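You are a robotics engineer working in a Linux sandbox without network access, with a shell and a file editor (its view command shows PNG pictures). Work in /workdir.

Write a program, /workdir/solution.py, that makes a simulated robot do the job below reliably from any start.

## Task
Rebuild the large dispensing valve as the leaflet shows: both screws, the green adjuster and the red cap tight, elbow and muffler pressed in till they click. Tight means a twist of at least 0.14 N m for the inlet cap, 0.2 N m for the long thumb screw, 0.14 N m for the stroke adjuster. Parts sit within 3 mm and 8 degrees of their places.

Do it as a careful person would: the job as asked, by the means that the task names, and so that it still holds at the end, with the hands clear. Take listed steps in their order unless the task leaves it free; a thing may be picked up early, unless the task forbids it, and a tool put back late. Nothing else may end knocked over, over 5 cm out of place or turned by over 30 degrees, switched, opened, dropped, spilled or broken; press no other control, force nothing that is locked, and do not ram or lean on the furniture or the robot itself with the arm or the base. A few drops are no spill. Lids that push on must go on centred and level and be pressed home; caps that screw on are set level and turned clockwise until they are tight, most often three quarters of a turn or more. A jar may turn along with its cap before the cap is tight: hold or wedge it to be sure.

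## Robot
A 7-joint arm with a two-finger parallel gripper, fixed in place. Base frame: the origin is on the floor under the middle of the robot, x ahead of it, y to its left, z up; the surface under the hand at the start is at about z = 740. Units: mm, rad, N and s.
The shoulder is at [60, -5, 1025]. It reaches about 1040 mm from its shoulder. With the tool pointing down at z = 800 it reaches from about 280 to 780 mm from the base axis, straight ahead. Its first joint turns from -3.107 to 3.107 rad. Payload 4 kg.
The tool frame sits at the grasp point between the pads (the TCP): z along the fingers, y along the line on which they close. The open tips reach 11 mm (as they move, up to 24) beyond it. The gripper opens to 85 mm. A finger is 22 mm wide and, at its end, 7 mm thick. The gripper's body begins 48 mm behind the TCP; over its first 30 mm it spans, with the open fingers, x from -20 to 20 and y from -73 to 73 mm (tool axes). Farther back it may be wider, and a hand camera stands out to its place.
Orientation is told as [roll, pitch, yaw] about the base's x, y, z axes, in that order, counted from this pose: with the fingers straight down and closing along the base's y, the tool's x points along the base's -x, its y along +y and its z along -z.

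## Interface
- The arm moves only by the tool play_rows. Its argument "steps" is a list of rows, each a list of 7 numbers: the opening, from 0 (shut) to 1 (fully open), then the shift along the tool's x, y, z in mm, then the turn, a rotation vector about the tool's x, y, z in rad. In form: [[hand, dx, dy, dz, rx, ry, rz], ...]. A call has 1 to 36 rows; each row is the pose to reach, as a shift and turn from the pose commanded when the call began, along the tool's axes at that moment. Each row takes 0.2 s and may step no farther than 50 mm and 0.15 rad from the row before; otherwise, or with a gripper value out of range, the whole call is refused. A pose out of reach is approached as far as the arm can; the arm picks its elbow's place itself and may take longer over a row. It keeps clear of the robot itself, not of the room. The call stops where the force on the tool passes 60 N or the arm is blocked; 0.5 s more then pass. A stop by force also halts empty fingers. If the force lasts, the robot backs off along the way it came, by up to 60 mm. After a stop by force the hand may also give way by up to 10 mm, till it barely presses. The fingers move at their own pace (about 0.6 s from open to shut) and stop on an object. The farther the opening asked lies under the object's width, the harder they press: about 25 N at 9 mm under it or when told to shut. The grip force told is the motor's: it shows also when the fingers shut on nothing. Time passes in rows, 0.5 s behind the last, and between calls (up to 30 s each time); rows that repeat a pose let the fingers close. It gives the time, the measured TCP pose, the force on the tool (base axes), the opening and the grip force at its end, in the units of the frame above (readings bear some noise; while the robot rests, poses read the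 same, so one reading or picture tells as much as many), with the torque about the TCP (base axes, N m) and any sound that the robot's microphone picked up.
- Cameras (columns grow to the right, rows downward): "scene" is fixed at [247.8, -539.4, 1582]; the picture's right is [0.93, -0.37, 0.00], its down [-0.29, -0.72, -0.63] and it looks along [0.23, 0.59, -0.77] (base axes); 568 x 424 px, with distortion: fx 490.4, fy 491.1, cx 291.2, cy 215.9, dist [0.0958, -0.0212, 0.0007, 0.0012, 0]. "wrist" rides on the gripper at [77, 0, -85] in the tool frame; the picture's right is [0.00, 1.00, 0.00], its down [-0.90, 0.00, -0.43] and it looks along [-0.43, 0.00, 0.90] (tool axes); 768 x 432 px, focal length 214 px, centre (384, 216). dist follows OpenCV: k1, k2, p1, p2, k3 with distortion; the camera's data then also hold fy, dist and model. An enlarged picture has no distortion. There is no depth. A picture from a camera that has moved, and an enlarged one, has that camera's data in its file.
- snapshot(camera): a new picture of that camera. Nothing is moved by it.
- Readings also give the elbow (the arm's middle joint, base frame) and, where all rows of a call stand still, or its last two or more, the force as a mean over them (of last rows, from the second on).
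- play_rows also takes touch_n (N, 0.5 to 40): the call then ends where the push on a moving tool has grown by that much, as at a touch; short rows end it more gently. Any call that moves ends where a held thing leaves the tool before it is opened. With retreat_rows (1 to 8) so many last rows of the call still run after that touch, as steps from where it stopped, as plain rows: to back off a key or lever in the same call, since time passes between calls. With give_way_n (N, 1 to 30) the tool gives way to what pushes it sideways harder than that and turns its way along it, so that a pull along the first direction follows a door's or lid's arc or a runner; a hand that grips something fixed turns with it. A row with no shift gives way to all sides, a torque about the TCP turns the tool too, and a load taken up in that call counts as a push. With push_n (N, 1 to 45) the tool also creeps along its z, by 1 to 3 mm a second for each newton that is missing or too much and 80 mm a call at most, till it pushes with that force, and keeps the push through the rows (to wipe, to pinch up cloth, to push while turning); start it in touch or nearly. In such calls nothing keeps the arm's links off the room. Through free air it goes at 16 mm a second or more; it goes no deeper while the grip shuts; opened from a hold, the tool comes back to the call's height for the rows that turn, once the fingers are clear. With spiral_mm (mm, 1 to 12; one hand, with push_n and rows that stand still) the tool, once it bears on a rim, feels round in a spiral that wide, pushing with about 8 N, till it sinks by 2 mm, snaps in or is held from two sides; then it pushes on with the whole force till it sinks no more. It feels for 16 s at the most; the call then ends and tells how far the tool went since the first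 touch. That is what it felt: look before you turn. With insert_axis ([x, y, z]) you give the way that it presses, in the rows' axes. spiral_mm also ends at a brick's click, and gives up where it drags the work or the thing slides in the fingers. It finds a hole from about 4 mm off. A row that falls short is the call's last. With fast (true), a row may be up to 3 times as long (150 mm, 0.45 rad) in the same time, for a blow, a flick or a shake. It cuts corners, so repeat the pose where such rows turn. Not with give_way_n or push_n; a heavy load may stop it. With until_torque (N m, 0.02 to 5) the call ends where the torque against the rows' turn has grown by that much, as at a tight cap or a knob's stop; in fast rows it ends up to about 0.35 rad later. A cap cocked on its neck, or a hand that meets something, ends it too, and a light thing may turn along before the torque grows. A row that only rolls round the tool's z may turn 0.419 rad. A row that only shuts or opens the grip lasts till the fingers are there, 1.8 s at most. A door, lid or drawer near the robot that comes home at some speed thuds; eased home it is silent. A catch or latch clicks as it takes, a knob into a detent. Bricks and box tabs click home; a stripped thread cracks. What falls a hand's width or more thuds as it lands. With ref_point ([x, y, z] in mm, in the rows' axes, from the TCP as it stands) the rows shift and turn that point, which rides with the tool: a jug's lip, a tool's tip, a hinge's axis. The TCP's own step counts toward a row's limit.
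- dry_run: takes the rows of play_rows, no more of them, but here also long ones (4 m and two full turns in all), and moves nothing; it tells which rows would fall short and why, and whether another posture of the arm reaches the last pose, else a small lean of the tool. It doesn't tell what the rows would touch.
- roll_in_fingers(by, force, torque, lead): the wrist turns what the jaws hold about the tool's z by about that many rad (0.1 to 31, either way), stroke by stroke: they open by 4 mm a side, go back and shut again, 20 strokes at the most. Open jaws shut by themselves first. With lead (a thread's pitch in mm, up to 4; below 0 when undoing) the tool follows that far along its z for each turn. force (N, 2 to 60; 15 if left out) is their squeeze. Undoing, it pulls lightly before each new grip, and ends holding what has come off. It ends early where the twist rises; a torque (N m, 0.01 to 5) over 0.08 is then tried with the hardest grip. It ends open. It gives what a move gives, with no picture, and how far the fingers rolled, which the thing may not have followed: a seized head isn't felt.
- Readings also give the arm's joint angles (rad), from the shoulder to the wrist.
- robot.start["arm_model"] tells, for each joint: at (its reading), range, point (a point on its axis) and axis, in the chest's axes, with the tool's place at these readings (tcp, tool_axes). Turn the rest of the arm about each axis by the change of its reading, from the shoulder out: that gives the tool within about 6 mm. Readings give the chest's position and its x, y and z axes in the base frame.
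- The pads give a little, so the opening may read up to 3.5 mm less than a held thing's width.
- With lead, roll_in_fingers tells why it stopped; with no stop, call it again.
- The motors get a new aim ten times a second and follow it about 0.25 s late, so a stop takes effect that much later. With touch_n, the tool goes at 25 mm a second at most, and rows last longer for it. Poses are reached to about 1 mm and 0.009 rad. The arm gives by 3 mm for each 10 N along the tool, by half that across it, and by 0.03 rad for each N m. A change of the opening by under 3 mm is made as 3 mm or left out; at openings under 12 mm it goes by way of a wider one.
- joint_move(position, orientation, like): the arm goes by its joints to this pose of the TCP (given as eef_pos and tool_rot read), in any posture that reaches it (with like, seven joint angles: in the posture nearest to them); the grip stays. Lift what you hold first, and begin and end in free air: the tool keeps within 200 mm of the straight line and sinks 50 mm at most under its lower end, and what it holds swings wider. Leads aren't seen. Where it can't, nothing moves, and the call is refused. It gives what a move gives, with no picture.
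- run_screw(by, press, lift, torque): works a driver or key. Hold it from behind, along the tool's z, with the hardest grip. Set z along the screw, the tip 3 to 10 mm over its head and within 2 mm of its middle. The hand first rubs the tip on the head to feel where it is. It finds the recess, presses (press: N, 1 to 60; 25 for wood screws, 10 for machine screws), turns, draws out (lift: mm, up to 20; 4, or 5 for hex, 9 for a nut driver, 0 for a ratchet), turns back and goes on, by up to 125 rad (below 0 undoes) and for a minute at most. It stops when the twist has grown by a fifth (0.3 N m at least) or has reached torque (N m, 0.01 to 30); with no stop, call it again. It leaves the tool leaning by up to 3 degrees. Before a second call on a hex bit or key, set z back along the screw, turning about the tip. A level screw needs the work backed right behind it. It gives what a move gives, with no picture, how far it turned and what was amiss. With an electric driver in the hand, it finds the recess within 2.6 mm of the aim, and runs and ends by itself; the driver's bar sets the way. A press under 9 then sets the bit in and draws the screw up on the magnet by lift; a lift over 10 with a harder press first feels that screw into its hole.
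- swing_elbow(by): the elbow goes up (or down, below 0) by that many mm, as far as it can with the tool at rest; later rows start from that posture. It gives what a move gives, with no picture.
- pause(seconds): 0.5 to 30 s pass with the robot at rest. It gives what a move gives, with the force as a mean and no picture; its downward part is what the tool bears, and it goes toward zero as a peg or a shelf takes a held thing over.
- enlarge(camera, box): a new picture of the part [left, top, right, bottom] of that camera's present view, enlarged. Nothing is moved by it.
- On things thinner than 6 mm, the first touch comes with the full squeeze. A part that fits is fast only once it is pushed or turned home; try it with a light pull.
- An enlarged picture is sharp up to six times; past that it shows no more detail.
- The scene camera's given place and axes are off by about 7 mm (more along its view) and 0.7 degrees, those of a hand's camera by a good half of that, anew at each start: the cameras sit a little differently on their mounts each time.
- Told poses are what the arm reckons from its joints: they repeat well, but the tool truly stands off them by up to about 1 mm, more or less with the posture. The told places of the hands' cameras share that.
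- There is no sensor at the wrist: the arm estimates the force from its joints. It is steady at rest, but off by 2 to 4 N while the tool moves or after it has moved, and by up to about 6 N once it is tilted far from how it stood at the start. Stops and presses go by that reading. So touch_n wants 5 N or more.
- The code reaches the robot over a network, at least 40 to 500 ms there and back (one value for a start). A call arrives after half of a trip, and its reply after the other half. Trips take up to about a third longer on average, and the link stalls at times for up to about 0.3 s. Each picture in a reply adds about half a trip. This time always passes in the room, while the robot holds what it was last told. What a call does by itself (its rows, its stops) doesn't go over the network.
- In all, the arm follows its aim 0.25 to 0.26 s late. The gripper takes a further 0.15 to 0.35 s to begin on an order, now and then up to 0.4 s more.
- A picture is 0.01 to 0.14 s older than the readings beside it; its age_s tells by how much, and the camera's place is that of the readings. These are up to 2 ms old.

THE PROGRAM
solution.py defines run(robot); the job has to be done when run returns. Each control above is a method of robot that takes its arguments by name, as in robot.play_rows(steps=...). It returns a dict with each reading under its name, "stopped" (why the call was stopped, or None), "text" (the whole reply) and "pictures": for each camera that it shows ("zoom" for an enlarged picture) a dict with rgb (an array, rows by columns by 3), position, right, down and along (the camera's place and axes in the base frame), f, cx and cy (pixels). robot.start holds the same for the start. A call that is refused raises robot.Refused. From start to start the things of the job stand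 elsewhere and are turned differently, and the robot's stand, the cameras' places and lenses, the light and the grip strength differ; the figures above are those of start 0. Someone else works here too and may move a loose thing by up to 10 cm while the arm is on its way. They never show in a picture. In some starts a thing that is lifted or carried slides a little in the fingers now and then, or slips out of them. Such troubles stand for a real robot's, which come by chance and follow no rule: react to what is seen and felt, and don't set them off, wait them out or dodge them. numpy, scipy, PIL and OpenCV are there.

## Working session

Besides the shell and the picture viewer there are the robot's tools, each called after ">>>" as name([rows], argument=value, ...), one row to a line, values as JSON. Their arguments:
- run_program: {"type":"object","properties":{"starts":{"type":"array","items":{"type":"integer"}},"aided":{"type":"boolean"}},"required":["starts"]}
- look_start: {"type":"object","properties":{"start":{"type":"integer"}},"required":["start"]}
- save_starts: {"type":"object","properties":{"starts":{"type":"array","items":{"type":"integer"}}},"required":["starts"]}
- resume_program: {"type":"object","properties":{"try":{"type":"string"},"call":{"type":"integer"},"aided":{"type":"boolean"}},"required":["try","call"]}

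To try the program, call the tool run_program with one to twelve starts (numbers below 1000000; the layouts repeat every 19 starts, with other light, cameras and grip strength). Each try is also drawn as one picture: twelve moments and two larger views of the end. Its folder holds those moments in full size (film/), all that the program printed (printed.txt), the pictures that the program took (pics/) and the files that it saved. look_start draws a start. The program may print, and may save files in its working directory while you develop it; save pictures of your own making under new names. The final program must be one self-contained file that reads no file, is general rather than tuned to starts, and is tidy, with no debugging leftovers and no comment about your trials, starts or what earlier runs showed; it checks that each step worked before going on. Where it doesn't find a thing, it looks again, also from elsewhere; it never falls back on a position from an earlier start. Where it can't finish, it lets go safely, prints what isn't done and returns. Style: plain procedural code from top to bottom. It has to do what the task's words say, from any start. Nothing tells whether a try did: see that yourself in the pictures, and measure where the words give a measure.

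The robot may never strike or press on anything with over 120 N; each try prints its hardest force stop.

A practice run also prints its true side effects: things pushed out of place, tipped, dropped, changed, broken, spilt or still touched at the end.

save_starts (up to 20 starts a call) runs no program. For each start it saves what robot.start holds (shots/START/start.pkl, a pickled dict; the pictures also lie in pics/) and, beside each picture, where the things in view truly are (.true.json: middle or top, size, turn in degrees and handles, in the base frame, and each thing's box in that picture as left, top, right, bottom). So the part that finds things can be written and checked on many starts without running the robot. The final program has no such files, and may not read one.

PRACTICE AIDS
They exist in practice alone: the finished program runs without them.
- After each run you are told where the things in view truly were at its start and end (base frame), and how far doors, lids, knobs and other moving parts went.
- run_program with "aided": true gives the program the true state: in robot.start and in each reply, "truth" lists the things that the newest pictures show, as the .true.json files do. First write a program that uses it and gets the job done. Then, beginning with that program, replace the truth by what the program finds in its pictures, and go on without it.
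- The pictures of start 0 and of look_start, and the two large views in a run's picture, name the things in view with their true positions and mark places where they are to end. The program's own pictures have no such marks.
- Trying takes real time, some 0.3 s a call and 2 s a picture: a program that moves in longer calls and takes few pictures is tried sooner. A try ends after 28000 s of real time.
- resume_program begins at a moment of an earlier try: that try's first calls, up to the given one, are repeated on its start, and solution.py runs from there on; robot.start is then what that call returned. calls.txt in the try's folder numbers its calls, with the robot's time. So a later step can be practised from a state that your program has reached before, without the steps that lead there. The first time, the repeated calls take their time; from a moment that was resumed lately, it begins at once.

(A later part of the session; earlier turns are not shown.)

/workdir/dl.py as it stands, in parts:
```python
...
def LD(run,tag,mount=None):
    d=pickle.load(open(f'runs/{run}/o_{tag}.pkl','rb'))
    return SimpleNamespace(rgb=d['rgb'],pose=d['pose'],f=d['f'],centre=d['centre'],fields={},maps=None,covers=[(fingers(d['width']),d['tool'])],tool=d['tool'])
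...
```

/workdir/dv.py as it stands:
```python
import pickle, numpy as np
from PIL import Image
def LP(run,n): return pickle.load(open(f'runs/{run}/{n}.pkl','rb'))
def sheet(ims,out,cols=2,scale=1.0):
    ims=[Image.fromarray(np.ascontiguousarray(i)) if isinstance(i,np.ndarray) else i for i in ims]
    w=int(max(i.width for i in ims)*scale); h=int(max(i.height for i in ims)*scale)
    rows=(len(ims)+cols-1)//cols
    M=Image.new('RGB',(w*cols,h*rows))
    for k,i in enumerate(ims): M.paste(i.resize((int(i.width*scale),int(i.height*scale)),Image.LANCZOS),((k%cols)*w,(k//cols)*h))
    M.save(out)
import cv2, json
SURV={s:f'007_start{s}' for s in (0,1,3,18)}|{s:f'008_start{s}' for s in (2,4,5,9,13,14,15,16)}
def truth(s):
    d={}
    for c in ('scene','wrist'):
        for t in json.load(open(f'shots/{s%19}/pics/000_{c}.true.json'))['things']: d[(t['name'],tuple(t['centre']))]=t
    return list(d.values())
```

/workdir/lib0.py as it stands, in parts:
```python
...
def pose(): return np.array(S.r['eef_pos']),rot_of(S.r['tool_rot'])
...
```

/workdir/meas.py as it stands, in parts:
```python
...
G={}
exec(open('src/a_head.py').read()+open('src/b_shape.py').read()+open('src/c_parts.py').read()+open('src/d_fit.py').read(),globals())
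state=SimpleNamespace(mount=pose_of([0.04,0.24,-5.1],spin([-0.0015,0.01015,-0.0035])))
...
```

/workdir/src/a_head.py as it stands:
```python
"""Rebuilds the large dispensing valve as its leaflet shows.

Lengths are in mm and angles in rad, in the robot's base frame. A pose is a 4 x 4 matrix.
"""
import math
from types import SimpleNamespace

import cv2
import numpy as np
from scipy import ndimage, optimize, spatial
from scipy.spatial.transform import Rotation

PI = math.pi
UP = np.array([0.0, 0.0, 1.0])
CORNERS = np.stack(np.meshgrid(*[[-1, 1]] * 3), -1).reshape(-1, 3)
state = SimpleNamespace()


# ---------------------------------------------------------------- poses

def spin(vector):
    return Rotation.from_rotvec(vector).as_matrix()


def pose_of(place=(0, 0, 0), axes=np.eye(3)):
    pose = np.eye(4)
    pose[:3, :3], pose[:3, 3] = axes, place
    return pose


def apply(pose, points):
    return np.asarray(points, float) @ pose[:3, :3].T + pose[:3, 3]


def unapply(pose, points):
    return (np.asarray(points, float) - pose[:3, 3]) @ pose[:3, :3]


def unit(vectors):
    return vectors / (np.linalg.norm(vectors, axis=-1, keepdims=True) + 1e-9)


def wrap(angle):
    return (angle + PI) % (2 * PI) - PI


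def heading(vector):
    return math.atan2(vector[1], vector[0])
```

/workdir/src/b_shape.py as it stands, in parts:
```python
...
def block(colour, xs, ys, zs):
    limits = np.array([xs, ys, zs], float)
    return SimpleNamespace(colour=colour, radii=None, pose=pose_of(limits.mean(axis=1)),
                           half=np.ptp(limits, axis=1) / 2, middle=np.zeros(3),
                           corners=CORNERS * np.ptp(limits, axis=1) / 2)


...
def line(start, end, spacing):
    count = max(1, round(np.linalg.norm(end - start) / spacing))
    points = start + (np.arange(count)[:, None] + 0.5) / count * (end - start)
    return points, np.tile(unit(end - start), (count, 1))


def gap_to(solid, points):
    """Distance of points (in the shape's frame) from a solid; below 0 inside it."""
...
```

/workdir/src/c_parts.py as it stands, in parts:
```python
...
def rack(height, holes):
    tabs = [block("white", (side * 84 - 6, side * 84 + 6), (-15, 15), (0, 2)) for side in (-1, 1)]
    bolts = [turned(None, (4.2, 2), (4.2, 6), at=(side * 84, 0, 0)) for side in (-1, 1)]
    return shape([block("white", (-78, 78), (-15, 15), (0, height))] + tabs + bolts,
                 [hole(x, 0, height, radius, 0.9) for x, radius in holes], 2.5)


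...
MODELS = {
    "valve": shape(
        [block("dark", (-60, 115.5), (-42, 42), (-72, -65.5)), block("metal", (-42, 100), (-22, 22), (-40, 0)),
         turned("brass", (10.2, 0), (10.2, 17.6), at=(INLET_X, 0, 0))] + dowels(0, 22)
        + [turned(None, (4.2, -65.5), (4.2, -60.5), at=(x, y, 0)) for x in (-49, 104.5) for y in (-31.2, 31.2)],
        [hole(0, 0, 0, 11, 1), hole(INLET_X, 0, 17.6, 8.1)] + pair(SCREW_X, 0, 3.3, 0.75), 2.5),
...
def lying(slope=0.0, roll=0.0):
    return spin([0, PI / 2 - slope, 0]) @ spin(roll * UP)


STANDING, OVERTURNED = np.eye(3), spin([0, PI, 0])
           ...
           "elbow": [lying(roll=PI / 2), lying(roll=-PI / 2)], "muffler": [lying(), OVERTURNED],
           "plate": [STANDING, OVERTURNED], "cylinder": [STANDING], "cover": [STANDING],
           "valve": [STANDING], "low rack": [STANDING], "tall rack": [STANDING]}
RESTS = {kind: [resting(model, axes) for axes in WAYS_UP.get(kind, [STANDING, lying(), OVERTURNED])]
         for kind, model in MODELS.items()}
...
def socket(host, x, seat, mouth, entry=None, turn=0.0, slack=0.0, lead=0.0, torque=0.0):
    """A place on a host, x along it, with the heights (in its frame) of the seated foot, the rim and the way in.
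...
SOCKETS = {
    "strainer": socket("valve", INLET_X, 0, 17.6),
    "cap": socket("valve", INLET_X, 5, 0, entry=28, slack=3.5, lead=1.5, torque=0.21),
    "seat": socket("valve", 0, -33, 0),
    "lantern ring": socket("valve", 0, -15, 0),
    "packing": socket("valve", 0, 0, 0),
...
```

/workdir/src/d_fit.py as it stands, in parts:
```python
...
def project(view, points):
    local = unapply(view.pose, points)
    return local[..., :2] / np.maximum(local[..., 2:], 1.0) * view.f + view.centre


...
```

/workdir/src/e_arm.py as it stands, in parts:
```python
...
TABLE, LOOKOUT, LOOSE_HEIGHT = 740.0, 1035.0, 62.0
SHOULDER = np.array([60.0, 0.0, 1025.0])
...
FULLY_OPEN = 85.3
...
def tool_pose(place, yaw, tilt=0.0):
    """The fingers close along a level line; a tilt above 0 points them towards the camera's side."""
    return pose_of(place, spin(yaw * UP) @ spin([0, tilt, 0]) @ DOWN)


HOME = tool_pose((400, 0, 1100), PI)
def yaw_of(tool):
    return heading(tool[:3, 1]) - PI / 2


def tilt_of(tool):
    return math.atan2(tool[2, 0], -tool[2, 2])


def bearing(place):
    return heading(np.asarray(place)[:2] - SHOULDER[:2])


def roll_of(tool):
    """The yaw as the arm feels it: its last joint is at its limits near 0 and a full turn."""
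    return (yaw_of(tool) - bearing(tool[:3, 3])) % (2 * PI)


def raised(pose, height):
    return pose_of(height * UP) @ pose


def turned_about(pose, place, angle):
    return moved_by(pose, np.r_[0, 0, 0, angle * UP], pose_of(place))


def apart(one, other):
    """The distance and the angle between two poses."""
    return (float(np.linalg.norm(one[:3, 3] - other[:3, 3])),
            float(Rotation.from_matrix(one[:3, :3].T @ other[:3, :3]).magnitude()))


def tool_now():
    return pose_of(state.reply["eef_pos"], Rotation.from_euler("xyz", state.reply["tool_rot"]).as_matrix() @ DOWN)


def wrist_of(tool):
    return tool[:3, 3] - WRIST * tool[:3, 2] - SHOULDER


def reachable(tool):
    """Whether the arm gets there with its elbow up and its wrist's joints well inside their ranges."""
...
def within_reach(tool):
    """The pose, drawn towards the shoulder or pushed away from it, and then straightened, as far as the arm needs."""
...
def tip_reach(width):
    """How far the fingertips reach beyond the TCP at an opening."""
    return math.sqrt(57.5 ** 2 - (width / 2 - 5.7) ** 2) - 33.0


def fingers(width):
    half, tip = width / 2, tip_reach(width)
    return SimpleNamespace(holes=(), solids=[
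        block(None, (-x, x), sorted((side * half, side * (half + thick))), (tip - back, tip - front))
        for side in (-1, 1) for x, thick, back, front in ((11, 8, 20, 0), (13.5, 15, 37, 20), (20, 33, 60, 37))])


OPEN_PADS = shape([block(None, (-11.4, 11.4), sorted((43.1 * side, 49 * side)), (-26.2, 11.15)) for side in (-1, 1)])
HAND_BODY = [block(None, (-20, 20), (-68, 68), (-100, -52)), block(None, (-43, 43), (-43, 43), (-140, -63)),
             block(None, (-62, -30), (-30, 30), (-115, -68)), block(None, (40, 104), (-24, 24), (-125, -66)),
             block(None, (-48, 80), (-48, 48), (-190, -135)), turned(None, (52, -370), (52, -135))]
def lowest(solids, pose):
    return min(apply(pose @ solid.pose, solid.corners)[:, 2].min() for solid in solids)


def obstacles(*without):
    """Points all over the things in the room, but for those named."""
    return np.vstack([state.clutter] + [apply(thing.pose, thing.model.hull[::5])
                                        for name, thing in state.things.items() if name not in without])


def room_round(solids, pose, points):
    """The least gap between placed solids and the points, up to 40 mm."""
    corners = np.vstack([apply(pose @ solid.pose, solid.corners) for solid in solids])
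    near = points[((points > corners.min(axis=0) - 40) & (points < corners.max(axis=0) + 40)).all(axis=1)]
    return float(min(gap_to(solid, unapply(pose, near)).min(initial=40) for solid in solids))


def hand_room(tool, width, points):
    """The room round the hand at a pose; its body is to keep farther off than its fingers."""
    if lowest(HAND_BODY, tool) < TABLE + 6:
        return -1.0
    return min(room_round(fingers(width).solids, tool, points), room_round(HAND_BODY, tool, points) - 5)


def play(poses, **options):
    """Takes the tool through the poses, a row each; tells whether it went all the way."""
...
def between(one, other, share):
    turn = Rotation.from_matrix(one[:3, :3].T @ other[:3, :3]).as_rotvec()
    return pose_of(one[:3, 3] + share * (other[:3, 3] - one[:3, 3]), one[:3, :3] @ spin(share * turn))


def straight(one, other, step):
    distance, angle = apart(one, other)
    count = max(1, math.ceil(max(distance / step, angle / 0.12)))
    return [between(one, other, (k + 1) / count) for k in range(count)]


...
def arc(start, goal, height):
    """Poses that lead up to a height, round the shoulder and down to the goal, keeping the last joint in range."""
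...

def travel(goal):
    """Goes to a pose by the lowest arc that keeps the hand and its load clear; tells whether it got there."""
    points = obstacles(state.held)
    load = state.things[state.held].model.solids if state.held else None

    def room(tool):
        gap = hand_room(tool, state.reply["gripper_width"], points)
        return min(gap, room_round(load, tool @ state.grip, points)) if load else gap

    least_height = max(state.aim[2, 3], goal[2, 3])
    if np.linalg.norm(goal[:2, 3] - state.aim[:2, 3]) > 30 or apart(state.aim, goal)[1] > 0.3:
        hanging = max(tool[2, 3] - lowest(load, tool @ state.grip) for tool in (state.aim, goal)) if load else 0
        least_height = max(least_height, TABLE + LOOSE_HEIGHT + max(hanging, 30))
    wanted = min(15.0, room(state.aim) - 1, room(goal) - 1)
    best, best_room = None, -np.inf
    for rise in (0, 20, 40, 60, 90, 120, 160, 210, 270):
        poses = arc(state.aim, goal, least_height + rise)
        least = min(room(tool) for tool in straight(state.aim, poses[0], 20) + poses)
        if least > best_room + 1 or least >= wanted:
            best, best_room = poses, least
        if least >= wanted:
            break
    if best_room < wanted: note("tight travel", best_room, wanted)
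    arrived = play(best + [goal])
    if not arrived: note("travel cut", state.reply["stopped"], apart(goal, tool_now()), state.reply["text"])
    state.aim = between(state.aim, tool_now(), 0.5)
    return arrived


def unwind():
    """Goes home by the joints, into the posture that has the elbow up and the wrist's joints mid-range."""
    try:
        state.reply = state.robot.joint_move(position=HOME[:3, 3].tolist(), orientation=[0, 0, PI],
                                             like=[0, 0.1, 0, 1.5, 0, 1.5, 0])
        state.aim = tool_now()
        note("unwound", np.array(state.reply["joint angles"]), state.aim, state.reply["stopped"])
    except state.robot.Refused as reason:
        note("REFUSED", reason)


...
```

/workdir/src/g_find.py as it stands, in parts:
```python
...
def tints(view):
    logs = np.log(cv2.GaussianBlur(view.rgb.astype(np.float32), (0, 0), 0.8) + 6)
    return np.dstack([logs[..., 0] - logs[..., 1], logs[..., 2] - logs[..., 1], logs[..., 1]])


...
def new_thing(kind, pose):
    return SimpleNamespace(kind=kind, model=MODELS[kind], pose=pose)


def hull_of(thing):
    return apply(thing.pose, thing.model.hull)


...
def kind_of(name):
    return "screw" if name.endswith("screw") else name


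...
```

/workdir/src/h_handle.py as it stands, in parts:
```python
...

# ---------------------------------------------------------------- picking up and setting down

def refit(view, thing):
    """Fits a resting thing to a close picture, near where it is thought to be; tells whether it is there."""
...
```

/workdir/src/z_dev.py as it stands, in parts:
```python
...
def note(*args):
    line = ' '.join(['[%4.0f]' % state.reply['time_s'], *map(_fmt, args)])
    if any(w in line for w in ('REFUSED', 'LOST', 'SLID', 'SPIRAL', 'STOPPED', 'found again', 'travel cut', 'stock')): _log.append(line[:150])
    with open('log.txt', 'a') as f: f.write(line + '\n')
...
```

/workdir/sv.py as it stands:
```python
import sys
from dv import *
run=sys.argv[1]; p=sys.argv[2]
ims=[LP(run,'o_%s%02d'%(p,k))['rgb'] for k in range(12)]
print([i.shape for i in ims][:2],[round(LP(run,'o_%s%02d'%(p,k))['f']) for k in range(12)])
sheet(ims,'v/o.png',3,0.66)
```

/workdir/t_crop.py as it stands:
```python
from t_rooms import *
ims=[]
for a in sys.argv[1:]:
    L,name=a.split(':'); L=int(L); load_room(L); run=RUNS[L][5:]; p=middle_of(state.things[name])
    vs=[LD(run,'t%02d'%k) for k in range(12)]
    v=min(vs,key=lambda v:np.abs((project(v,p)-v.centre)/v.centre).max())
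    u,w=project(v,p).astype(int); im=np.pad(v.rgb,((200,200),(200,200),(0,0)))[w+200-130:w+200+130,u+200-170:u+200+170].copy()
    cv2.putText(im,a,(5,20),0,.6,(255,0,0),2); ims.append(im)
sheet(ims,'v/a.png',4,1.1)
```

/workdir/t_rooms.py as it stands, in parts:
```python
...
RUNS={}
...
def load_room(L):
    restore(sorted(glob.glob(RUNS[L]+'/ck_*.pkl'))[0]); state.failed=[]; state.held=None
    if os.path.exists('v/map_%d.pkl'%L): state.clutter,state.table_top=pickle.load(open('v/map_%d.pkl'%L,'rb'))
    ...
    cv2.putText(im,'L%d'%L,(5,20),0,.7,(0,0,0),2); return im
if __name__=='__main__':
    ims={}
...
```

View /workdir/v/a.png

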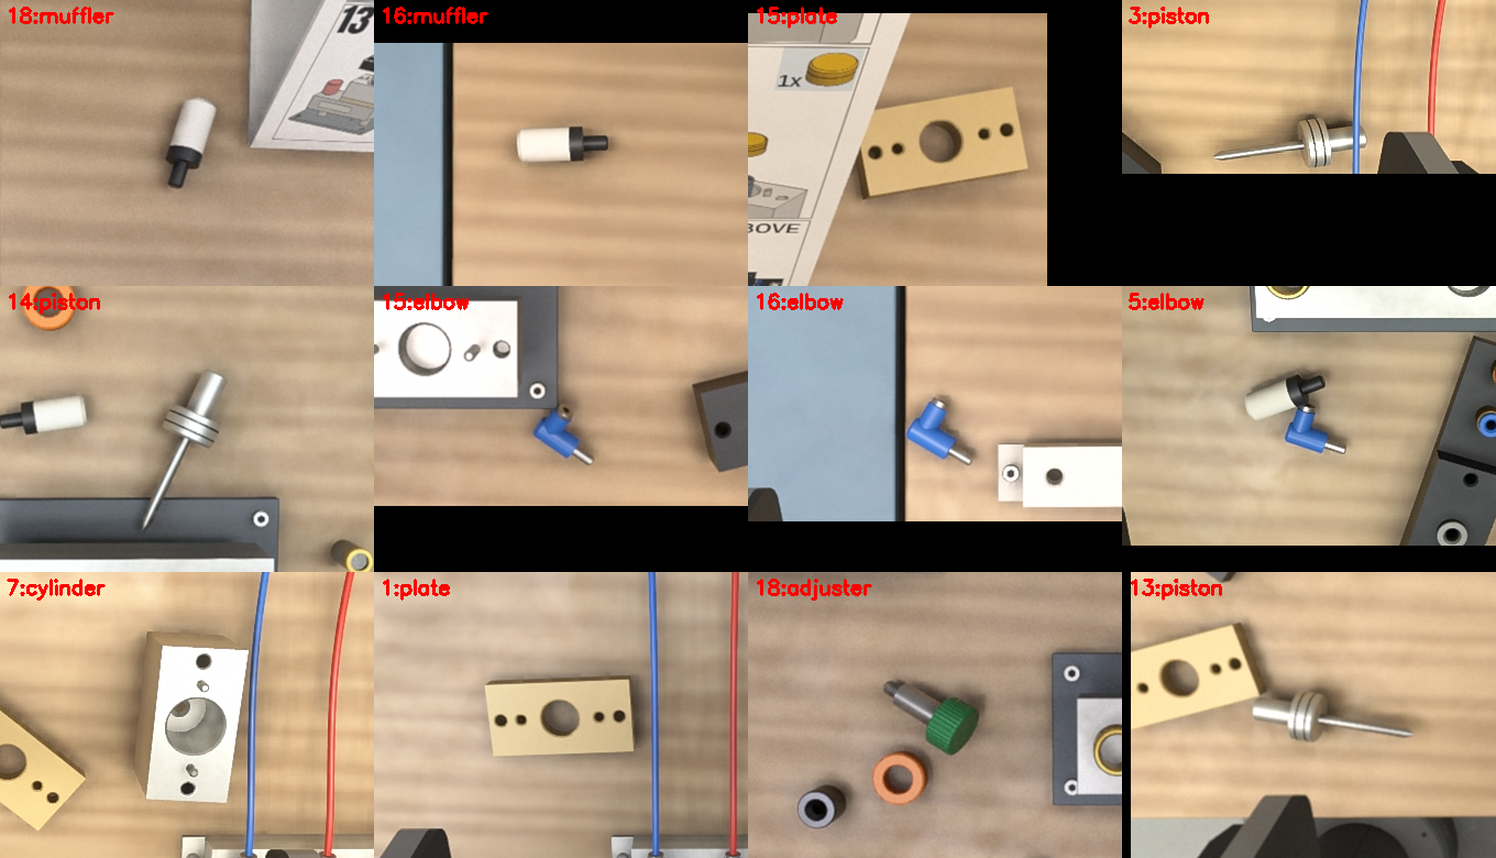

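```bash
cd /workdir; cp -r src src_bak3; python3 - <<'E'
import re
p='src/e_arm.py'; s=open(p).read()
a=s.index('def fingers(width):'); b=s.index('OPEN_PADS =')
s=s[:a]+'''def link(half_width, thickness, start, end):
    """A bar of the gripper between two points (y, z) of the tool's frame."""
    bar = block(None, (-half_width, half_width), (-thickness / 2, thickness / 2), (0, math.dist(start, end)))
    bar.pose = pose_of((0, *start), spin([math.atan2(start[0] - end[0], end[1] - start[1]), 0, 0])) @ bar.pose
    return bar


@functools.lru_cache(maxsize=256)
def fingers(width):
    """The pads and their linkage at an opening."""
    half, tip = width / 2, tip_reach(width)
    swing = 0.57 - math.asin((half - 5.7) / 57.5)
    knuckle = (30.6 + 31.8 * math.cos(swing), -86.5 + 31.8 * math.sin(swing))
    bars = [(11, 7.5, (half + 3.75, tip), (half + 3.75, tip - 37.5)), (13.5, 9, (half + 5, tip - 19), (half + 28, tip - 52)),
            (20, 12, (half + 7.5, tip - 40), (13, -77)), (13.5, 14, (half + 24, tip - 48), knuckle)]
    return SimpleNamespace(holes=(), solids=[link(x, thickness, *np.multiply(ends, (side, 1)))
                                             for side in (-1, 1) for x, thickness, *ends in bars])


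'''+s[b:]
s=s.replace("HAND_BODY = [block(None, (-20, 20), (-68, 68), (-100, -52)),","HAND_BODY = [block(None, (-16, 16), (-62, 62), (-100, -64)),")
s=s.replace("thing.model.hull[::5])","thing.model.hull[::2])")
s=s.replace('''up to 40 mm."""''','''up to 25 mm."""''').replace("corners.min(axis=0) - 40) & (points < corners.max(axis=0) + 40)","corners.min(axis=0) - 25) & (points < corners.max(axis=0) + 25)").replace("min(initial=40)","min(initial=25)")
a=s.index('def travel(goal):'); b=s.index('def unwind():')
s=s[:a]+'''def route(goal):
    """The lowest arc to a pose that keeps the hand and its load clear, or else the roomiest."""
    points = obstacles(state.held)
    load = state.things[state.held].model.solids if state.held else None

    def room(tool):
        gap = hand_room(tool, max(state.opening, state.reply["gripper_width"]), points)
        return min(gap, room_round(load, tool @ state.grip, points)) if load else gap

    least_height = max(state.aim[2, 3], goal[2, 3])
    if np.linalg.norm(goal[:2, 3] - state.aim[:2, 3]) > 30 or apart(state.aim, goal)[1] > 0.3:
        hanging = max(tool[2, 3] - lowest(load, tool @ state.grip) for tool in (state.aim, goal)) if load else 0
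        least_height = max(least_height, TABLE + LOOSE_HEIGHT + max(hanging, 30))
    wanted = min(15.0, room(state.aim) - 1, room(goal) - 1)
    best, best_room = None, -np.inf
    for rise in (0, 20, 40, 60, 90, 120, 160, 210, 270):
        poses = arc(state.aim, goal, least_height + rise)
        least = min(room(tool) for tool in straight(state.aim, poses[0], 20) + poses)
        if least > best_room + 1 or least >= wanted:
            best, best_room = poses, least
        if least >= wanted:
            break
    if best_room < wanted: note("tight travel", best_room, wanted)
    return best + [goal]


def travel(goal):
    """Goes to a pose, by way of home where the arm's posture keeps it from there; tells whether it got there."""
    arrived = play(route(goal))
    if not arrived: note("travel cut", state.reply["stopped"], apart(goal, tool_now()), np.array(state.reply["joint angles"]), goal, state.reply["text"])
    if not arrived and not state.reply["stopped"]:
        play(route(within_reach(raised(state.aim, max(0.0, HOME[2, 3] - state.aim[2, 3])))))
        unwind()
        arrived = play(route(goal))
        if not arrived: note("travel cut again", state.reply["stopped"], apart(goal, tool_now()), np.array(state.reply["joint angles"]), goal, state.reply["text"])
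    state.aim = between(state.aim, tool_now(), 0.5)
    return arrived


'''+s[b:]
open(p,'w').write(s)
p='src/a_head.py'; s=open(p).read(); s=s.replace("import math\n","import functools\nimport math\n"); open(p,'w').write(s)
p='src/c_parts.py'; s=open(p).read()
s=s.replace('''"plate": [STANDING, OVERTURNED], "cylinder": [STANDING], "cover": [STANDING],
           "valve": [STANDING], "low rack": [STANDING], "tall rack": [STANDING]}''','''**dict.fromkeys(["lantern ring", "packing", "buffer ring", "spring"], [STANDING, lying()]),
           **dict.fromkeys(["plate", "cylinder", "cover", "valve", "low rack", "tall rack"], [STANDING])}''')
open(p,'w').write(s)
E
cat > src/h_plan.py <<'E'


# ---------------------------------------------------------------- planning grasps

X, Y = np.eye(3)[:2]


def hold_at(width, height, x=0.0, across=None, squeeze=10.0):
    """Where the pads take a part, and along which of its axes they close (None: any way across its z)."""
    return SimpleNamespace(width=width, point=np.array([x, 0, height]), across=across, squeeze=squeeze)


# A part goes into its socket by its first hold; the others serve to get it out of a tight spot.
HOLDS = {
    "strainer": [hold_at(14.3, 25), hold_at(14.2, 12)], "cap": [hold_at(28, 19)], "seat": [hold_at(21, 16)],
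    "lantern ring": [hold_at(21, 13.5)], "packing": [hold_at(21, 10)], "buffer ring": [hold_at(28, 11, squeeze=3)],
    "spring": [hold_at(19.7, 20)], "cup": [hold_at(25.2, 9)],
    "plate": [hold_at(44, 9, x, Y) for x in (0, -28, 28)] + [hold_at(84, 7, across=X)],
    "cylinder": [hold_at(44, 30, x, Y) for x in (0, -26, 26)] + [hold_at(44, 42, across=Y), hold_at(84, 38, across=X)],
    "cover": [hold_at(44, 12, x, Y) for x in (-18, 15, 30)] + [hold_at(44, 8, -55, Y)],
    "piston": [hold_at(14, 84.5), hold_at(29.2, 62.5), hold_at(5.9, 42)],
    "screw": [hold_at(24.8, 112.5), hold_at(5.9, 78)], "adjuster": [hold_at(28.2, 45), hold_at(14.1, 22)],
    "elbow": [hold_at(25.4, 28, 6.2, X), hold_at(13, 11, across=X), hold_at(37, 18.5, across=UP)],
    "muffler": [hold_at(17.1, 35), hold_at(17.7, 15), hold_at(47, 23.5, across=UP)],
}
SEATED_TURNS = {"plate": (0, PI), "cylinder": (0, PI), "cover": (0,), "elbow": (0,)}
LONG_PARTS = ("piston", "screw", "adjuster", "elbow", "muffler")
TILTS = (0, 0.2, -0.2, 0.35, -0.35, 0.5, -0.5, 0.65, -0.65, 0.8, -0.8, 0.92, -0.92)
PAD_DEPTH = 6.0


def home_of(name):
    """A thing's pose once the valve is finished."""
    return home_of(SOCKETS[name].host) @ SOCKETS[name].pose if name in SOCKETS else state.things[name].pose


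def foreseen(name):
    """The obstacles that there will be when a part's turn comes."""
    before = list(SOCKETS)[:list(SOCKETS).index(name)]
    return np.vstack([obstacles(name, *before)]
                     + [apply(home_of(other), MODELS[kind_of(other)].hull[::2]) for other in before])


def around(points, place):
    return points[np.linalg.norm(points[:, :2] - place[:2], axis=1) < 400]


def failures(tool):
    """How often the hand has failed at about this pose."""
    return sum(distance < 20 and angle < 0.4 for distance, angle in (apart(tool, other) for other in state.failed))


def tips_height(tool, width):
    return lowest(fingers(width).solids, tool)


def grasp_at(thing, hold, yaw, tilt):
    """The tool's pose that takes a thing at a hold, or as near over it as the table allows."""
    tool = tool_pose((0, 0, 0), yaw, tilt)
    tool[:3, 3] = apply(thing.pose, hold.point) - (tip_reach(hold.width) - PAD_DEPTH) * tool[:3, 2]
    return raised(tool, max(0.0, TABLE + 2 - tips_height(tool, hold.width)))


def closing_yaws(thing, hold):
    """The yaws at which the fingers can close on a hold."""
    if hold.across is None and abs(thing.pose[2, 2]) > 0.9:
        return PI / 2 + np.arange(20) * PI / 10
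    across = np.cross(thing.pose[:3, 2], UP) if hold.across is None else thing.pose[:3, :3] @ hold.across
    return heading(across) + np.array([-PI / 2, PI / 2]) if abs(across[2]) < 0.3 else []


def open_width(hold, tool, points):
    """The widest handy opening for a grasp, and the room that it leaves."""
    for spare in (24, 16, 10, 7):
        width = min(hold.width + spare, FULLY_OPEN)
        room = min(hand_room(raised(tool, rise), width, points) for rise in (0, 25, 55))
        if room > min(5, spare / 4):
            break
    return width, room


def grasps(thing, holds, points):
    """The ways to take a thing, each with a cost for leaning and for lack of room, the cheapest first."""
    points, own, found = around(points, thing.pose[:3, 3]), hull_of(thing), []
    for hold in holds:
        yaws = closing_yaws(thing, hold)
        for yaw in yaws:
            for tilt in TILTS:
                tool = grasp_at(thing, hold, yaw, tilt)
                if reachable(tool) and reachable(raised(tool, 55)) and hand_room(tool, hold.width + 2, own) > 0:
                    opening, room = open_width(hold, tool, points)
                    if room > 1:
                        cost = abs(tilt) + 3 / room + 2 / (opening - hold.width) + 0.08 * abs(roll_of(tool) - PI)
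                        found.append(SimpleNamespace(hold=hold, tool=tool, opening=opening, cost=cost + failures(tool),
                                                     grip=np.linalg.inv(tool) @ thing.pose))
                        if len(yaws) > 2 and thing.pose[2, 2] > 0:
                            break
    return sorted(found, key=lambda grasp: grasp.cost)


def release_pose(hold, grip, goal, mouth):
    """The tool's pose that brings a held thing to its goal, or as near as the fingers may come to the mouth."""
    tool = goal @ np.linalg.inv(grip)
    return raised(tool, max(0.0, mouth + 2.5 - tips_height(tool, hold.width)))


def plan_insertion(kind, options, place, points, turns):
    """The cheapest pair of a grasp and a pose of the hand that puts a thing into a socket, or None."""
    host, plans = home_of(place.host), []
    goal, points = host @ place.pose, around(points, host[:3, 3])
    for grasp in options:
        tool = goal @ np.linalg.inv(grasp.grip)
        if abs(tilt_of(tool)) > (1.0 if kind in LONG_PARTS else 0.05) or abs(tool[2, 1]) > 0.1:
            continue
        for turn in turns or PI / 2 + np.arange(8) * PI / 4 - yaw_of(tool):
            spot = turned_about(goal, goal[:3, 3], turn)
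            low = release_pose(grasp.hold, grasp.grip, spot, host[2, 3] + place.mouth)
            high = raised(spot, place.rise) @ np.linalg.inv(grasp.grip)
            if reachable(low) and reachable(high):
                cost = grasp.cost + 1.2 * abs(tilt_of(low)) + 0.2 * abs(wrap(yaw_of(low) - PI / 2)) + failures(low)
                plans.append(SimpleNamespace(grasp=grasp, cost=cost, low=low, high=high, place=place,
                                             spot=np.linalg.inv(host) @ spot))
    for plan in sorted(plans, key=lambda plan: plan.cost):
        if min(hand_room(tool, plan.grasp.hold.width + 8, points) for tool in (plan.low, plan.high)) > 1.5:
            return plan
    return None


def plan_next(thing, place, points):
    """A plan that takes a thing into its socket or, failing that, stands a lying elbow in a rack."""
    options = grasps(thing, HOLDS[thing.kind][:1], points)
    plan = plan_insertion(thing.kind, options, place, points, SEATED_TURNS.get(thing.kind))
    if plan is None and thing.kind == "elbow" and thing.pose[2, 2] < 0.9:
        stands = [socket("tall rack", x, 31, 44) for x in (-62, 0, 62)] + [socket("low rack", 0, 6, 19)]
        plans = [plan_insertion("elbow", options, stand, points, None) for stand in stands if stand.host in state.things]
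        plans = [plan for plan in plans if plan and reachable(tool_pose(plan.high[:3, 3] + 60 * UP, PI))]
        plan = min(plans, key=lambda plan: plan.cost, default=None)
    return plan


def free_spots(points, near):
    """Some roomy places on the table that are easy to reach, the best first."""
    grid = state.table_top
    radius = np.linalg.norm(grid - SHOULDER[:2], axis=1)
    room = np.minimum(spatial.cKDTree(points[:, :2]).query(grid)[0], 110)
    worth = room - 0.15 * np.abs(radius - 480) - 0.03 * np.linalg.norm(grid - near[:2], axis=1)
    spots = []
    for index in np.argsort(-worth):
        if all(np.linalg.norm(grid[index] - spot) > 60 for spot in spots) and len(spots) < 6:
            spots.append(grid[index])
    return spots


def set_downs(thing, grasp, spot):
    """The ways to rest a thing on a spot from a grasp, each with a cost that favours standing it up."""
    rests = RESTS[thing.kind]
    if grasp.hold.across is None:
        rests = [rest @ pose_of(axes=spin(UP * (PI / 2 - heading(grasp.grip[1, :3])))) for rest in rests]
    for rest in rests:
        across = (rest @ np.linalg.inv(grasp.grip))[:3, 1]
        for roll in np.arange(1, 8) * PI / 4:
            goal = pose_of(np.r_[spot, TABLE], spin((bearing(spot) + roll + PI / 2 - heading(across)) * UP)) @ rest
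            low = goal @ np.linalg.inv(grasp.grip)
            if abs(across[2]) < 0.3 and abs(tilt_of(low)) < 0.95 and rest[2, 2] > thing.pose[2, 2] - 0.3 and reachable(low):
                yield SimpleNamespace(grasp=grasp, low=low, goal=goal, place=None,
                                      cost=grasp.cost - 3 * rest[2, 2] + abs(tilt_of(low)) + 0.1 * abs(roll - PI))


def plan_rest(name, points):
    """A plan that sets a part down elsewhere on the table, or another way up, so that it can go on from there."""
    thing, later = state.things[name], foreseen(name)
    options = grasps(thing, HOLDS[thing.kind], points)
    for spot in free_spots(np.vstack([points, later]), thing.pose[:3, 3]):
        tried = []
        for plan in sorted((plan for grasp in options for plan in set_downs(thing, grasp, spot)), key=lambda plan: plan.cost):
            if (not any(apart(plan.goal, goal)[1] < 0.2 for goal in tried)
                    and hand_room(plan.low, plan.grasp.hold.width + 8, points) > 5):
                tried.append(plan.goal)
                if room_round(thing.model.solids, plan.goal, points) > 10 and (
                        thing.pose[2, 2] < -0.9 or plan_next(new_thing(thing.kind, plan.goal), SOCKETS[name], later)):
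                    return plan
    return None
E
python3 - <<'E'
p='/workdir/src/h_handle.py'; s=open(p).read()
s=s[s.index('\n\n# ---------------------------------------------------------------- picking up'):]
open('/workdir/src/i_handle.py','w').write(s)
import os; os.remove(p); os.rename('/workdir/src/i_job.py','/workdir/src/j_job.py')
E
sed -i 's/\[a-i\]/[a-j]/' mk.sh; ./mk.sh
cat > t_plan.py <<'E'
from t_rooms import *
import time
def desc(plan,kind):
    g=plan.grasp; k=[h is g.hold for h in HOLDS[kind]].index(True)
    return 'h%d t%.2f o%.0f c%.1f'%(k,tilt_of(g.tool),g.opening-g.hold.width,g.cost)
if __name__=='__main__':
  for a in sys.argv[1].split(','):
    load_room(int(a)); out=[]; t0=time.time()
    for name,place in SOCKETS.items():
        txt=''
        for k in range(4):
            th=state.things[name]; pts=obstacles(name)
            plan=plan_next(th,place,pts) or plan_rest(name,pts)
            if plan is None: txt+=' NONE'; break
            d=desc(plan,th.kind)
            if plan.place is None: th.pose=plan.goal; txt+=' rest(%s)'%d
            elif plan.place is not place: th.pose=state.things[plan.place.host].pose@plan.spot; txt+=' rack(%s)'%d
            else:
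                if plan.grasp.cost>1.6 or txt: txt+=' in(%s,%.2f)'%(d,tilt_of(plan.low))
                break
        th.pose=home_of(name)
        if txt: out.append(name+txt)
    print(a,'%.0fs'%(time.time()-t0),'; '.join(out),flush=True)
E
export OMP_NUM_THREADS=1 OPENBLAS_NUM_THREADS=1; (python3 t_plan.py 0,1,2,3,4,5,6,7,8,9 > v/p1.txt & python3 t_plan.py 10,11,12,13,14,15,16,17,18 > v/p2.txt; wait); cat v/p1.txt v/p2.txt
```

```text
0 12s piston rest(h2 t0.00 o24 c0.3) in(h0 t-0.65 o10 c2.0,0.92); elbow rest(h0 t0.00 o24 c0.2) in(h0 t-0.65 o24 c1.1,0.92); muffler rest(h0 t0.00 o24 c0.4) in(h0 t-0.65 o24 c1.1,0.92)
1 14s packing rest(h0 t0.20 o24 c0.5) in(h0 t0.00 o24 c0.2,-0.00); piston rest(h2 t0.00 o24 c0.3) in(h0 t-0.65 o24 c1.1,0.92); spring rest(h0 t-0.20 o24 c0.9) in(h0 t0.00 o24 c0.3,0.00); elbow rest(h1 t0.00 o24 c0.4) in(h0 t-0.65 o24 c0.9,0.92); muffler NONE
2 16s cylinder rest(h1 t0.00 o24 c0.6) in(h0 t0.00 o24 c0.2,0.00); piston rest(h1 t0.00 o7 c2.1) in(h0 t-0.65 o24 c1.1,0.92); spring rest(h0 t-0.20 o24 c0.9) in(h0 t0.00 o24 c0.2,-0.00)
3 6s buffer ring rest(h0 t0.20 o24 c0.4) in(h0 t0.00 o24 c0.2,0.00); piston rest(h2 t0.00 o16 c1.1) in(h0 t0.65 o24 c1.1,-0.92); muffler rest(h2 t-0.20 o7 c1.4) in(h0 t0.65 o24 c1.0,-0.92)
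4 30s cap in(h0 t0.00 o7 c1.6,0.00); packing rest(h0 t0.50 o24 c0.7) in(h0 t0.00 o24 c0.2,0.00); buffer ring rest(h0 t-0.35 o24 c0.8) in(h0 t0.00 o24 c0.2,-0.00); piston rest(h2 t0.00 o24 c0.4) in(h0 t0.80 o24 c1.2,-0.77); elbow in(h0 t0.92 o24 c1.7,-0.65); muffler rest(h2 t0.00 o24 c0.4) in(h0 t0.92 o24 c1.3,-0.65)
5 10s plate rest(h1 t0.20 o24 c0.5) in(h0 t0.00 o24 c0.3,-0.00); piston rest(h2 t0.00 o24 c0.4) in(h0 t-0.65 o24 c1.1,0.92); adjuster NONE; elbow rest(h1 t0.00 o24 c0.5) in(h0 t0.80 o24 c1.6,-0.77)
6 8s piston rest(h0 t0.00 o24 c0.3) in(h0 t0.65 o10 c2.2,-0.92); cover rest(h2 t0.00 o24 c0.2) in(h0 t0.00 o24 c0.2,-0.00); elbow rest(h0 t0.00 o24 c0.3) in(h0 t-0.65 o7 c2.4,0.92); muffler rest(h2 t0.00 o24 c0.3) in(h0 t0.65 o24 c1.1,-0.92)
7 41s cylinder rest(h1 t0.00 o7 c1.2) in(h0 t0.00 o24 c0.2,0.00); piston rest(h2 t0.00 o24 c0.4) in(h0 t-0.65 o24 c1.1,0.92); cup rest(h0 t-0.50 o10 c1.5) in(h0 t0.00 o24 c0.2,0.00); adjuster rest(h1 t-0.20 o24 c0.6) in(h0 t0.50 o24 c0.8,-0.83); muffler in(h0 t0.65 o10 c1.8,-0.92)
8 9s piston NONE; elbow rest(h2 t-0.50 o24 c1.0) in(h0 t-0.65 o24 c1.2,0.92)
9 8s cover NONE; elbow rest(h1 t0.20 o24 c0.5) rack(h0 t-0.65 o24 c0.9) in(h0 t0.00 o24 c0.5,0.00); muffler rest(h2 t0.00 o24 c0.6) in(h0 t0.92 o24 c1.3,-0.65)
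10 13s lantern ring rest(h0 t0.20 o24 c0.4) in(h0 t0.00 o24 c0.2,-0.00); spring rest(h0 t-0.20 o24 c0.7) in(h0 t0.00 o24 c0.2,-0.00); adjuster rest(h1 t0.00 o24 c0.7) in(h0 t0.50 o24 c0.8,-0.83); elbow in(h0 t0.65 o10 c1.8,-0.92)
11 27s strainer rest(h0 t0.50 o24 c1.0) in(h0 t0.00 o24 c0.2,-0.00); piston rest(h2 t0.00 o24 c0.3) in(h0 t0.65 o24 c1.1,-0.92); spring rest(h0 t0.20 o24 c0.4) in(h0 t0.00 o24 c0.2,-0.00); adjuster NONE; elbow rest(h1 t0.00 o24 c0.3) in(h0 t-0.65 o24 c0.9,0.92)
12 11s packing in(h0 t0.00 o7 c1.9,0.00); muffler rest(h2 t0.00 o24 c0.3) in(h0 t0.92 o24 c1.3,-0.65)
13 11s cup rest(h0 t-0.20 o24 c0.6) in(h0 t0.00 o24 c0.2,0.00); adjuster rest(h1 t-0.20 o24 c0.5) in(h0 t0.50 o24 c0.8,-0.83); elbow in(h0 t0.65 o10 c1.6,-0.92); muffler rest(h1 t0.00 o24 c0.2) in(h0 t-0.65 o24 c1.1,0.92)
14 20s plate in(h0 t0.00 o7 c2.7,-0.00); piston NONE; cup rest(h0 t-0.20 o24 c0.7) in(h0 t0.00 o24 c0.2,-0.00); adjuster rest(h0 t0.00 o16 c0.9) in(h0 t0.50 o24 c0.8,-0.83); elbow rest(h1 t-0.35 o24 c0.8) in(h0 t-0.65 o24 c1.1,0.92)
15 21s seat rest(h0 t0.20 o24 c0.5) in(h0 t0.00 o24 c0.2,-0.00); packing rest(h0 t0.80 o24 c1.5) in(h0 t0.00 o24 c0.2,-0.00); plate NONE; piston rest(h0 t0.00 o10 c1.0) in(h0 t0.65 o24 c1.1,-0.92); elbow rest(h1 t-0.65 o24 c1.1) in(h0 t-0.65 o24 c1.1,0.92)
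16 6s piston NONE; adjuster rest(h1 t-0.20 o24 c0.8) in(h0 t0.50 o24 c0.8,-0.83); elbow rest(h0 t0.35 o24 c0.6) in(h0 t-0.65 o24 c0.9,0.92); muffler rest(h2 t0.80 o24 c1.1) in(h0 t-0.65 o24 c0.9,0.92)
17 8s piston rest(h0 t0.00 o24 c0.3) in(h0 t-0.65 o24 c1.2,0.92); elbow rest(h1 t0.00 o24 c0.4) in(h0 t-0.65 o24 c0.9,0.92); muffler rest(h1 t0.00 o24 c0.4) in(h0 t-0.65 o24 c1.1,0.92)
18 9s adjuster rest(h1 t0.00 o24 c0.3) in(h0 t0.50 o24 c0.8,-0.83); elbow rest(h2 t0.00 o24 c0.3) rack(h0 t0.65 o24 c1.0) in(h0 t0.00 o24 c0.5,-0.00); muffler rest(h1 t-0.50 o24 c1.2) in(h0 t-0.65 o24 c1.1,0.92)
```

```bash
cd /workdir; cat > t_dbg.py <<'E'
from t_plan import *
for a in sys.argv[1:]:
    L,name=a.split(':'); load_room(int(L)); th=state.things[name]; print(a,th.pose[:3,3].round(),round(math.degrees(heading(th.pose[:3,2 if th.pose[2,2]<.9 else 0]))))
    pts=around(foreseen(name),th.pose[:3,3]); own=hull_of(th)
    for k,hold in enumerate(HOLDS[th.kind]):
        for yaw in closing_yaws(th,hold):
            row=[]
            for tilt in sorted(TILTS):
                tool=grasp_at(th,hold,yaw,tilt)
                if not(reachable(tool) and reachable(raised(tool,55))): row.append('  . '); continue
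                if hand_room(tool,hold.width+2,own)<=0: row.append('self'); continue
                row.append('%4.1f'%open_width(hold,tool,pts)[1])
            print(' h%d yaw %5.2f roll %.2f'%(k,wrap(yaw),roll_of(tool)),' '.join(row))
E
python3 t_dbg.py 1:muffler 15:plate 11:adjuster; python3 t_crop.py 1:muffler 11:adjuster 8:piston 16:piston
```

```text
1:muffler [591. 348. 749.] 100
 h0 yaw -1.39 roll 4.28   .    .    .    .  -2.7 -2.8 -2.8 -2.8 -3.0 -3.6 -3.6 -3.6 -3.6
 h0 yaw  1.75 roll 1.10 self self -3.6 -3.6 -3.0 -2.8 -2.8 -2.8 -2.7   .    .    .    . 
 h1 yaw -1.39 roll 4.31   .    .    .  -3.6 -3.6 -3.6 -3.1 -3.1 -3.1 -3.1 -3.1 -3.1 -2.7
 h1 yaw  1.75 roll 1.13 self self -3.1 -3.1 -3.1 -3.1 -3.1 -3.6 -3.6 -3.6   .    .    . 
 h2 yaw  0.18 roll 5.85   .    .    .    .    .    .    .    .    .    .    .    .    . 
 h2 yaw -2.97 roll 2.70   .    .    .    .    .  -2.3 -0.7 -0.7 -0.4 -0.3   .    .    . 
15:plate [ 874. -150.  740.] 100
 h0 yaw  1.74 roll 1.91   .    .    .    .    .    .    .    .    .    .    .    .    . 
 h0 yaw -1.40 roll 5.08   .    .    .    .    .    .    .    .    .    .    .    .    . 
 h1 yaw  1.74 roll 1.94   .    .    .    .    .    .    .    .    .    .    .    .    . 
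 h1 yaw -1.40 roll 5.11   .    .    .    .    .    .    .    .    .    .    .    .    . 
 h2 yaw  1.74 roll 1.88   .    .    .    .    .    .    .    .    .    .    .    .    . 
 h2 yaw -1.40 roll 5.05   .    .    .    .    .    .    .    .    .    .    .    .    . 
 h3 yaw  0.17 roll 0.35   .    .    .    .    .    .    .    .    .    .    .    .    . 
 h3 yaw -2.97 roll 3.50   .    .    .    .    .    .    .    .    .  -0.5 -0.4 -19.1   . 
11:adjuster [541. 262. 745.] 21
 h0 yaw -2.78 roll 3.01   .    .    .    .   0.8  1.5  1.9  2.2  1.8   .    .    .    . 
 h0 yaw  0.36 roll 6.16   .    .    .    .    .    .    .    .    .    .    .    .    . 
 h1 yaw -2.78 roll 3.00   .    .    .    .  self self 19.4 20.0 20.0   .    .    .    . 
 h1 yaw  0.36 roll 6.15   .    .    .    .    .    .    .    .    .    .    .    .    . 
```

View /workdir/v/a.png

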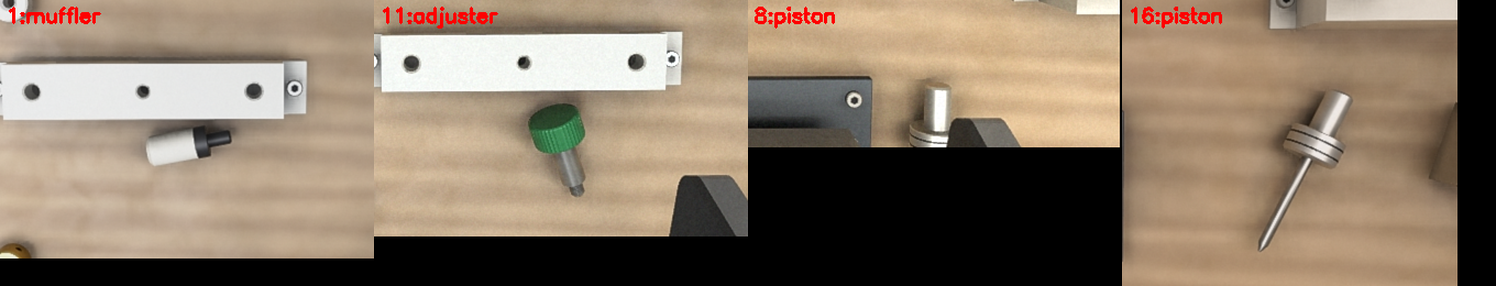

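```bash
cd /workdir; cat > t_dbg2.py <<'E'
from t_plan import *
def worst(tool,width,pts):
    out=[]
    for nm,solids in (('f',fingers(width).solids),('b',HAND_BODY)):
        for k,s in enumerate(solids):
            g=gap_to(s,unapply(tool,pts)); i=g.argmin()
            if g[i]<8: out.append('%s%d %.1f %s'%(nm,k,g[i],pts[i].round()))
    return out
load_room(15); th=state.things['plate']; hold=HOLDS['plate'][3]; pts=around(foreseen('plate'),th.pose[:3,3])
for tilt in (.35,.5,.65):
    tool=grasp_at(th,hold,closing_yaws(th,hold)[1],tilt); print(tilt,tool[:3,3].round(),np.linalg.norm(wrist_of(tool)).round())
    for r in (0,25,55): print('  ',r,worst(raised(tool,r),85.3,pts))
c=state.clutter; c=c[(c[:,1]<0)&(c[:,1]>-200)]
for z in np.unique(c[:,2]):
    d=c[c[:,2]==z]; print(z,[ (x,d[np.abs(d[:,0]-x)<6][:,1].min(initial=0)) for x in (790,810,830,850,870,890,910)])
load_room(1); th=state.things['muffler']; hold=HOLDS['muffler'][2]; pts=around(foreseen('muffler'),th.pose[:3,3])
for tilt in (0,.2,.35):
    tool=grasp_at(th,hold,closing_yaws(th,hold)[1],tilt); print(tilt,worst(tool,57,pts))
load_room(11); th=state.things['adjuster']; pts=foreseen('adjuster'); 
for spot in free_spots(pts,th.pose[:3,3]): print(spot)
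op=grasps(th,HOLDS['adjuster'],pts); print(len(op))
spot=free_spots(pts,th.pose[:3,3])[0]
for p in list(set_downs(th,op[0],spot)):
    t=new_thing('adjuster',p.goal); g=grasps(t,HOLDS['adjuster'][:1],pts)
    print(round(p.cost,2),hand_room(p.low,22,pts),[round(tilt_of(x.tool),2) for x in g],bool(plan_next(t,SOCKETS['adjuster'],pts)))
E
python3 t_dbg2.py | sed 's/np.float64//g; s/np.float32//g'; python3 sv.py 024_start34 w
```

```text
0.35 [ 872. -150.  757.] 727.0
   0 ['f1 1.6 [840. -85. 780.]', 'f3 -0.3 [850. -80. 800.]']
   25 ['f1 7.5 [860. -70. 820.]', 'f3 7.9 [860. -70. 820.]']
   55 []
0.5 [ 871. -150.  757.] 687.0
   0 ['f1 0.8 [835. -85. 780.]', 'f3 -0.5 [850. -80. 800.]']
   25 []
   55 []
0.65 [ 870. -150.  758.] 652.0
   0 ['f1 -0.4 [830. -85. 780.]', 'f3 1.5 [840. -80. 800.]', 'b4 7.5 [ 730. -213.  862.]']
   25 []
   55 []
748.0 [(790, (-75.0)), (810, (-75.0)), (830, (-75.0)), (850, (-75.0)), (870, (-75.0)), (890, (-90.0)), (910, (-110.0))]
756.0 [(790, (-80.0)), (810, (-80.0)), (830, (-80.0)), (850, (-80.0)), (870, (-80.0)), (890, (-95.0)), (910, (-110.0))]
764.0 [(790, (-75.0)), (810, (-80.0)), (830, (-85.0)), (850, (-85.0)), (870, (-85.0)), (890, (-85.0)), (910, (-100.0))]
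772.0 [(790, (-75.0)), (810, (-80.0)), (830, (-85.0)), (850, (-90.0)), (870, (-85.0)), (890, (-90.0)), (910, (-120.0))]
780.0 [(790, (-75.0)), (810, (-80.0)), (830, (-85.0)), (850, (-85.0)), (870, (-85.0)), (890, (-95.0)), (910, (-110.0))]
800.0 [(790, (0.0)), (810, (-60.0)), (830, (-70.0)), (850, (-80.0)), (870, (-70.0)), (890, (-80.0)), (910, (-80.0))]
820.0 [(790, (0.0)), (810, (-40.0)), (830, (-70.0)), (850, (-70.0)), (870, (-70.0)), (890, (-80.0)), (910, (-80.0))]
840.0 [(790, (0.0)), (810, (0.0)), (830, (-60.0)), (850, (-60.0)), (870, (0.0)), (890, (-80.0)), (910, (-80.0))]
860.0 [(790, (0.0)), (810, (0.0)), (830, (-40.0)), (850, (-60.0)), (870, (0.0)), (890, (-80.0)), (910, (-80.0))]
880.0 [(790, (0.0)), (810, (0.0)), (830, (0.0)), (850, (-50.0)), (870, (0.0)), (890, (0.0)), (910, (-80.0))]
900.0 [(790, (0.0)), (810, (0.0)), (830, (0.0)), (850, (-40.0)), (870, (0.0)), (890, (0.0)), (910, (0.0))]
0 ['f4 -1.2 [603. 339. 759.]', 'f5 3.1 [603. 334. 759.]']
0.2 ['f4 -1.4 [603. 339. 750.]', 'f5 5.8 [603. 334. 759.]']
0.35 ['f4 -0.4 [603. 343. 753.]']
[365. 370.]
[ 485. -215.]
[335. 310.]
[ 440. -260.]
[365. 190.]
[ 425. -200.]
7
[(432, 768, 3), (432, 768, 3)] [214, 214, 214, 214, 214, 214, 214, 214, 214, 214, 214, 214]
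```

```bash
cd /workdir; cat > t_l15.py <<'E'
from t_rooms import *
load_room(15); run=RUNS[15][5:]; ims=[]
for t in ('t08','t09','t11','w11','w08','t10'):
    v=LD(run,t); im=v.rgb.copy()
    for y in (-100,-80,-60,-40):
        px=project(v,np.array([[x,y,740.] for x in (780,920)])).astype(int); cv2.line(im,tuple(px[0]),tuple(px[1]),(255,0,0),1)
    ims.append(im)
sheet(ims,'v/a.png',2,1.0)
E
python3 t_l15.py
```

```text
(no output)
```

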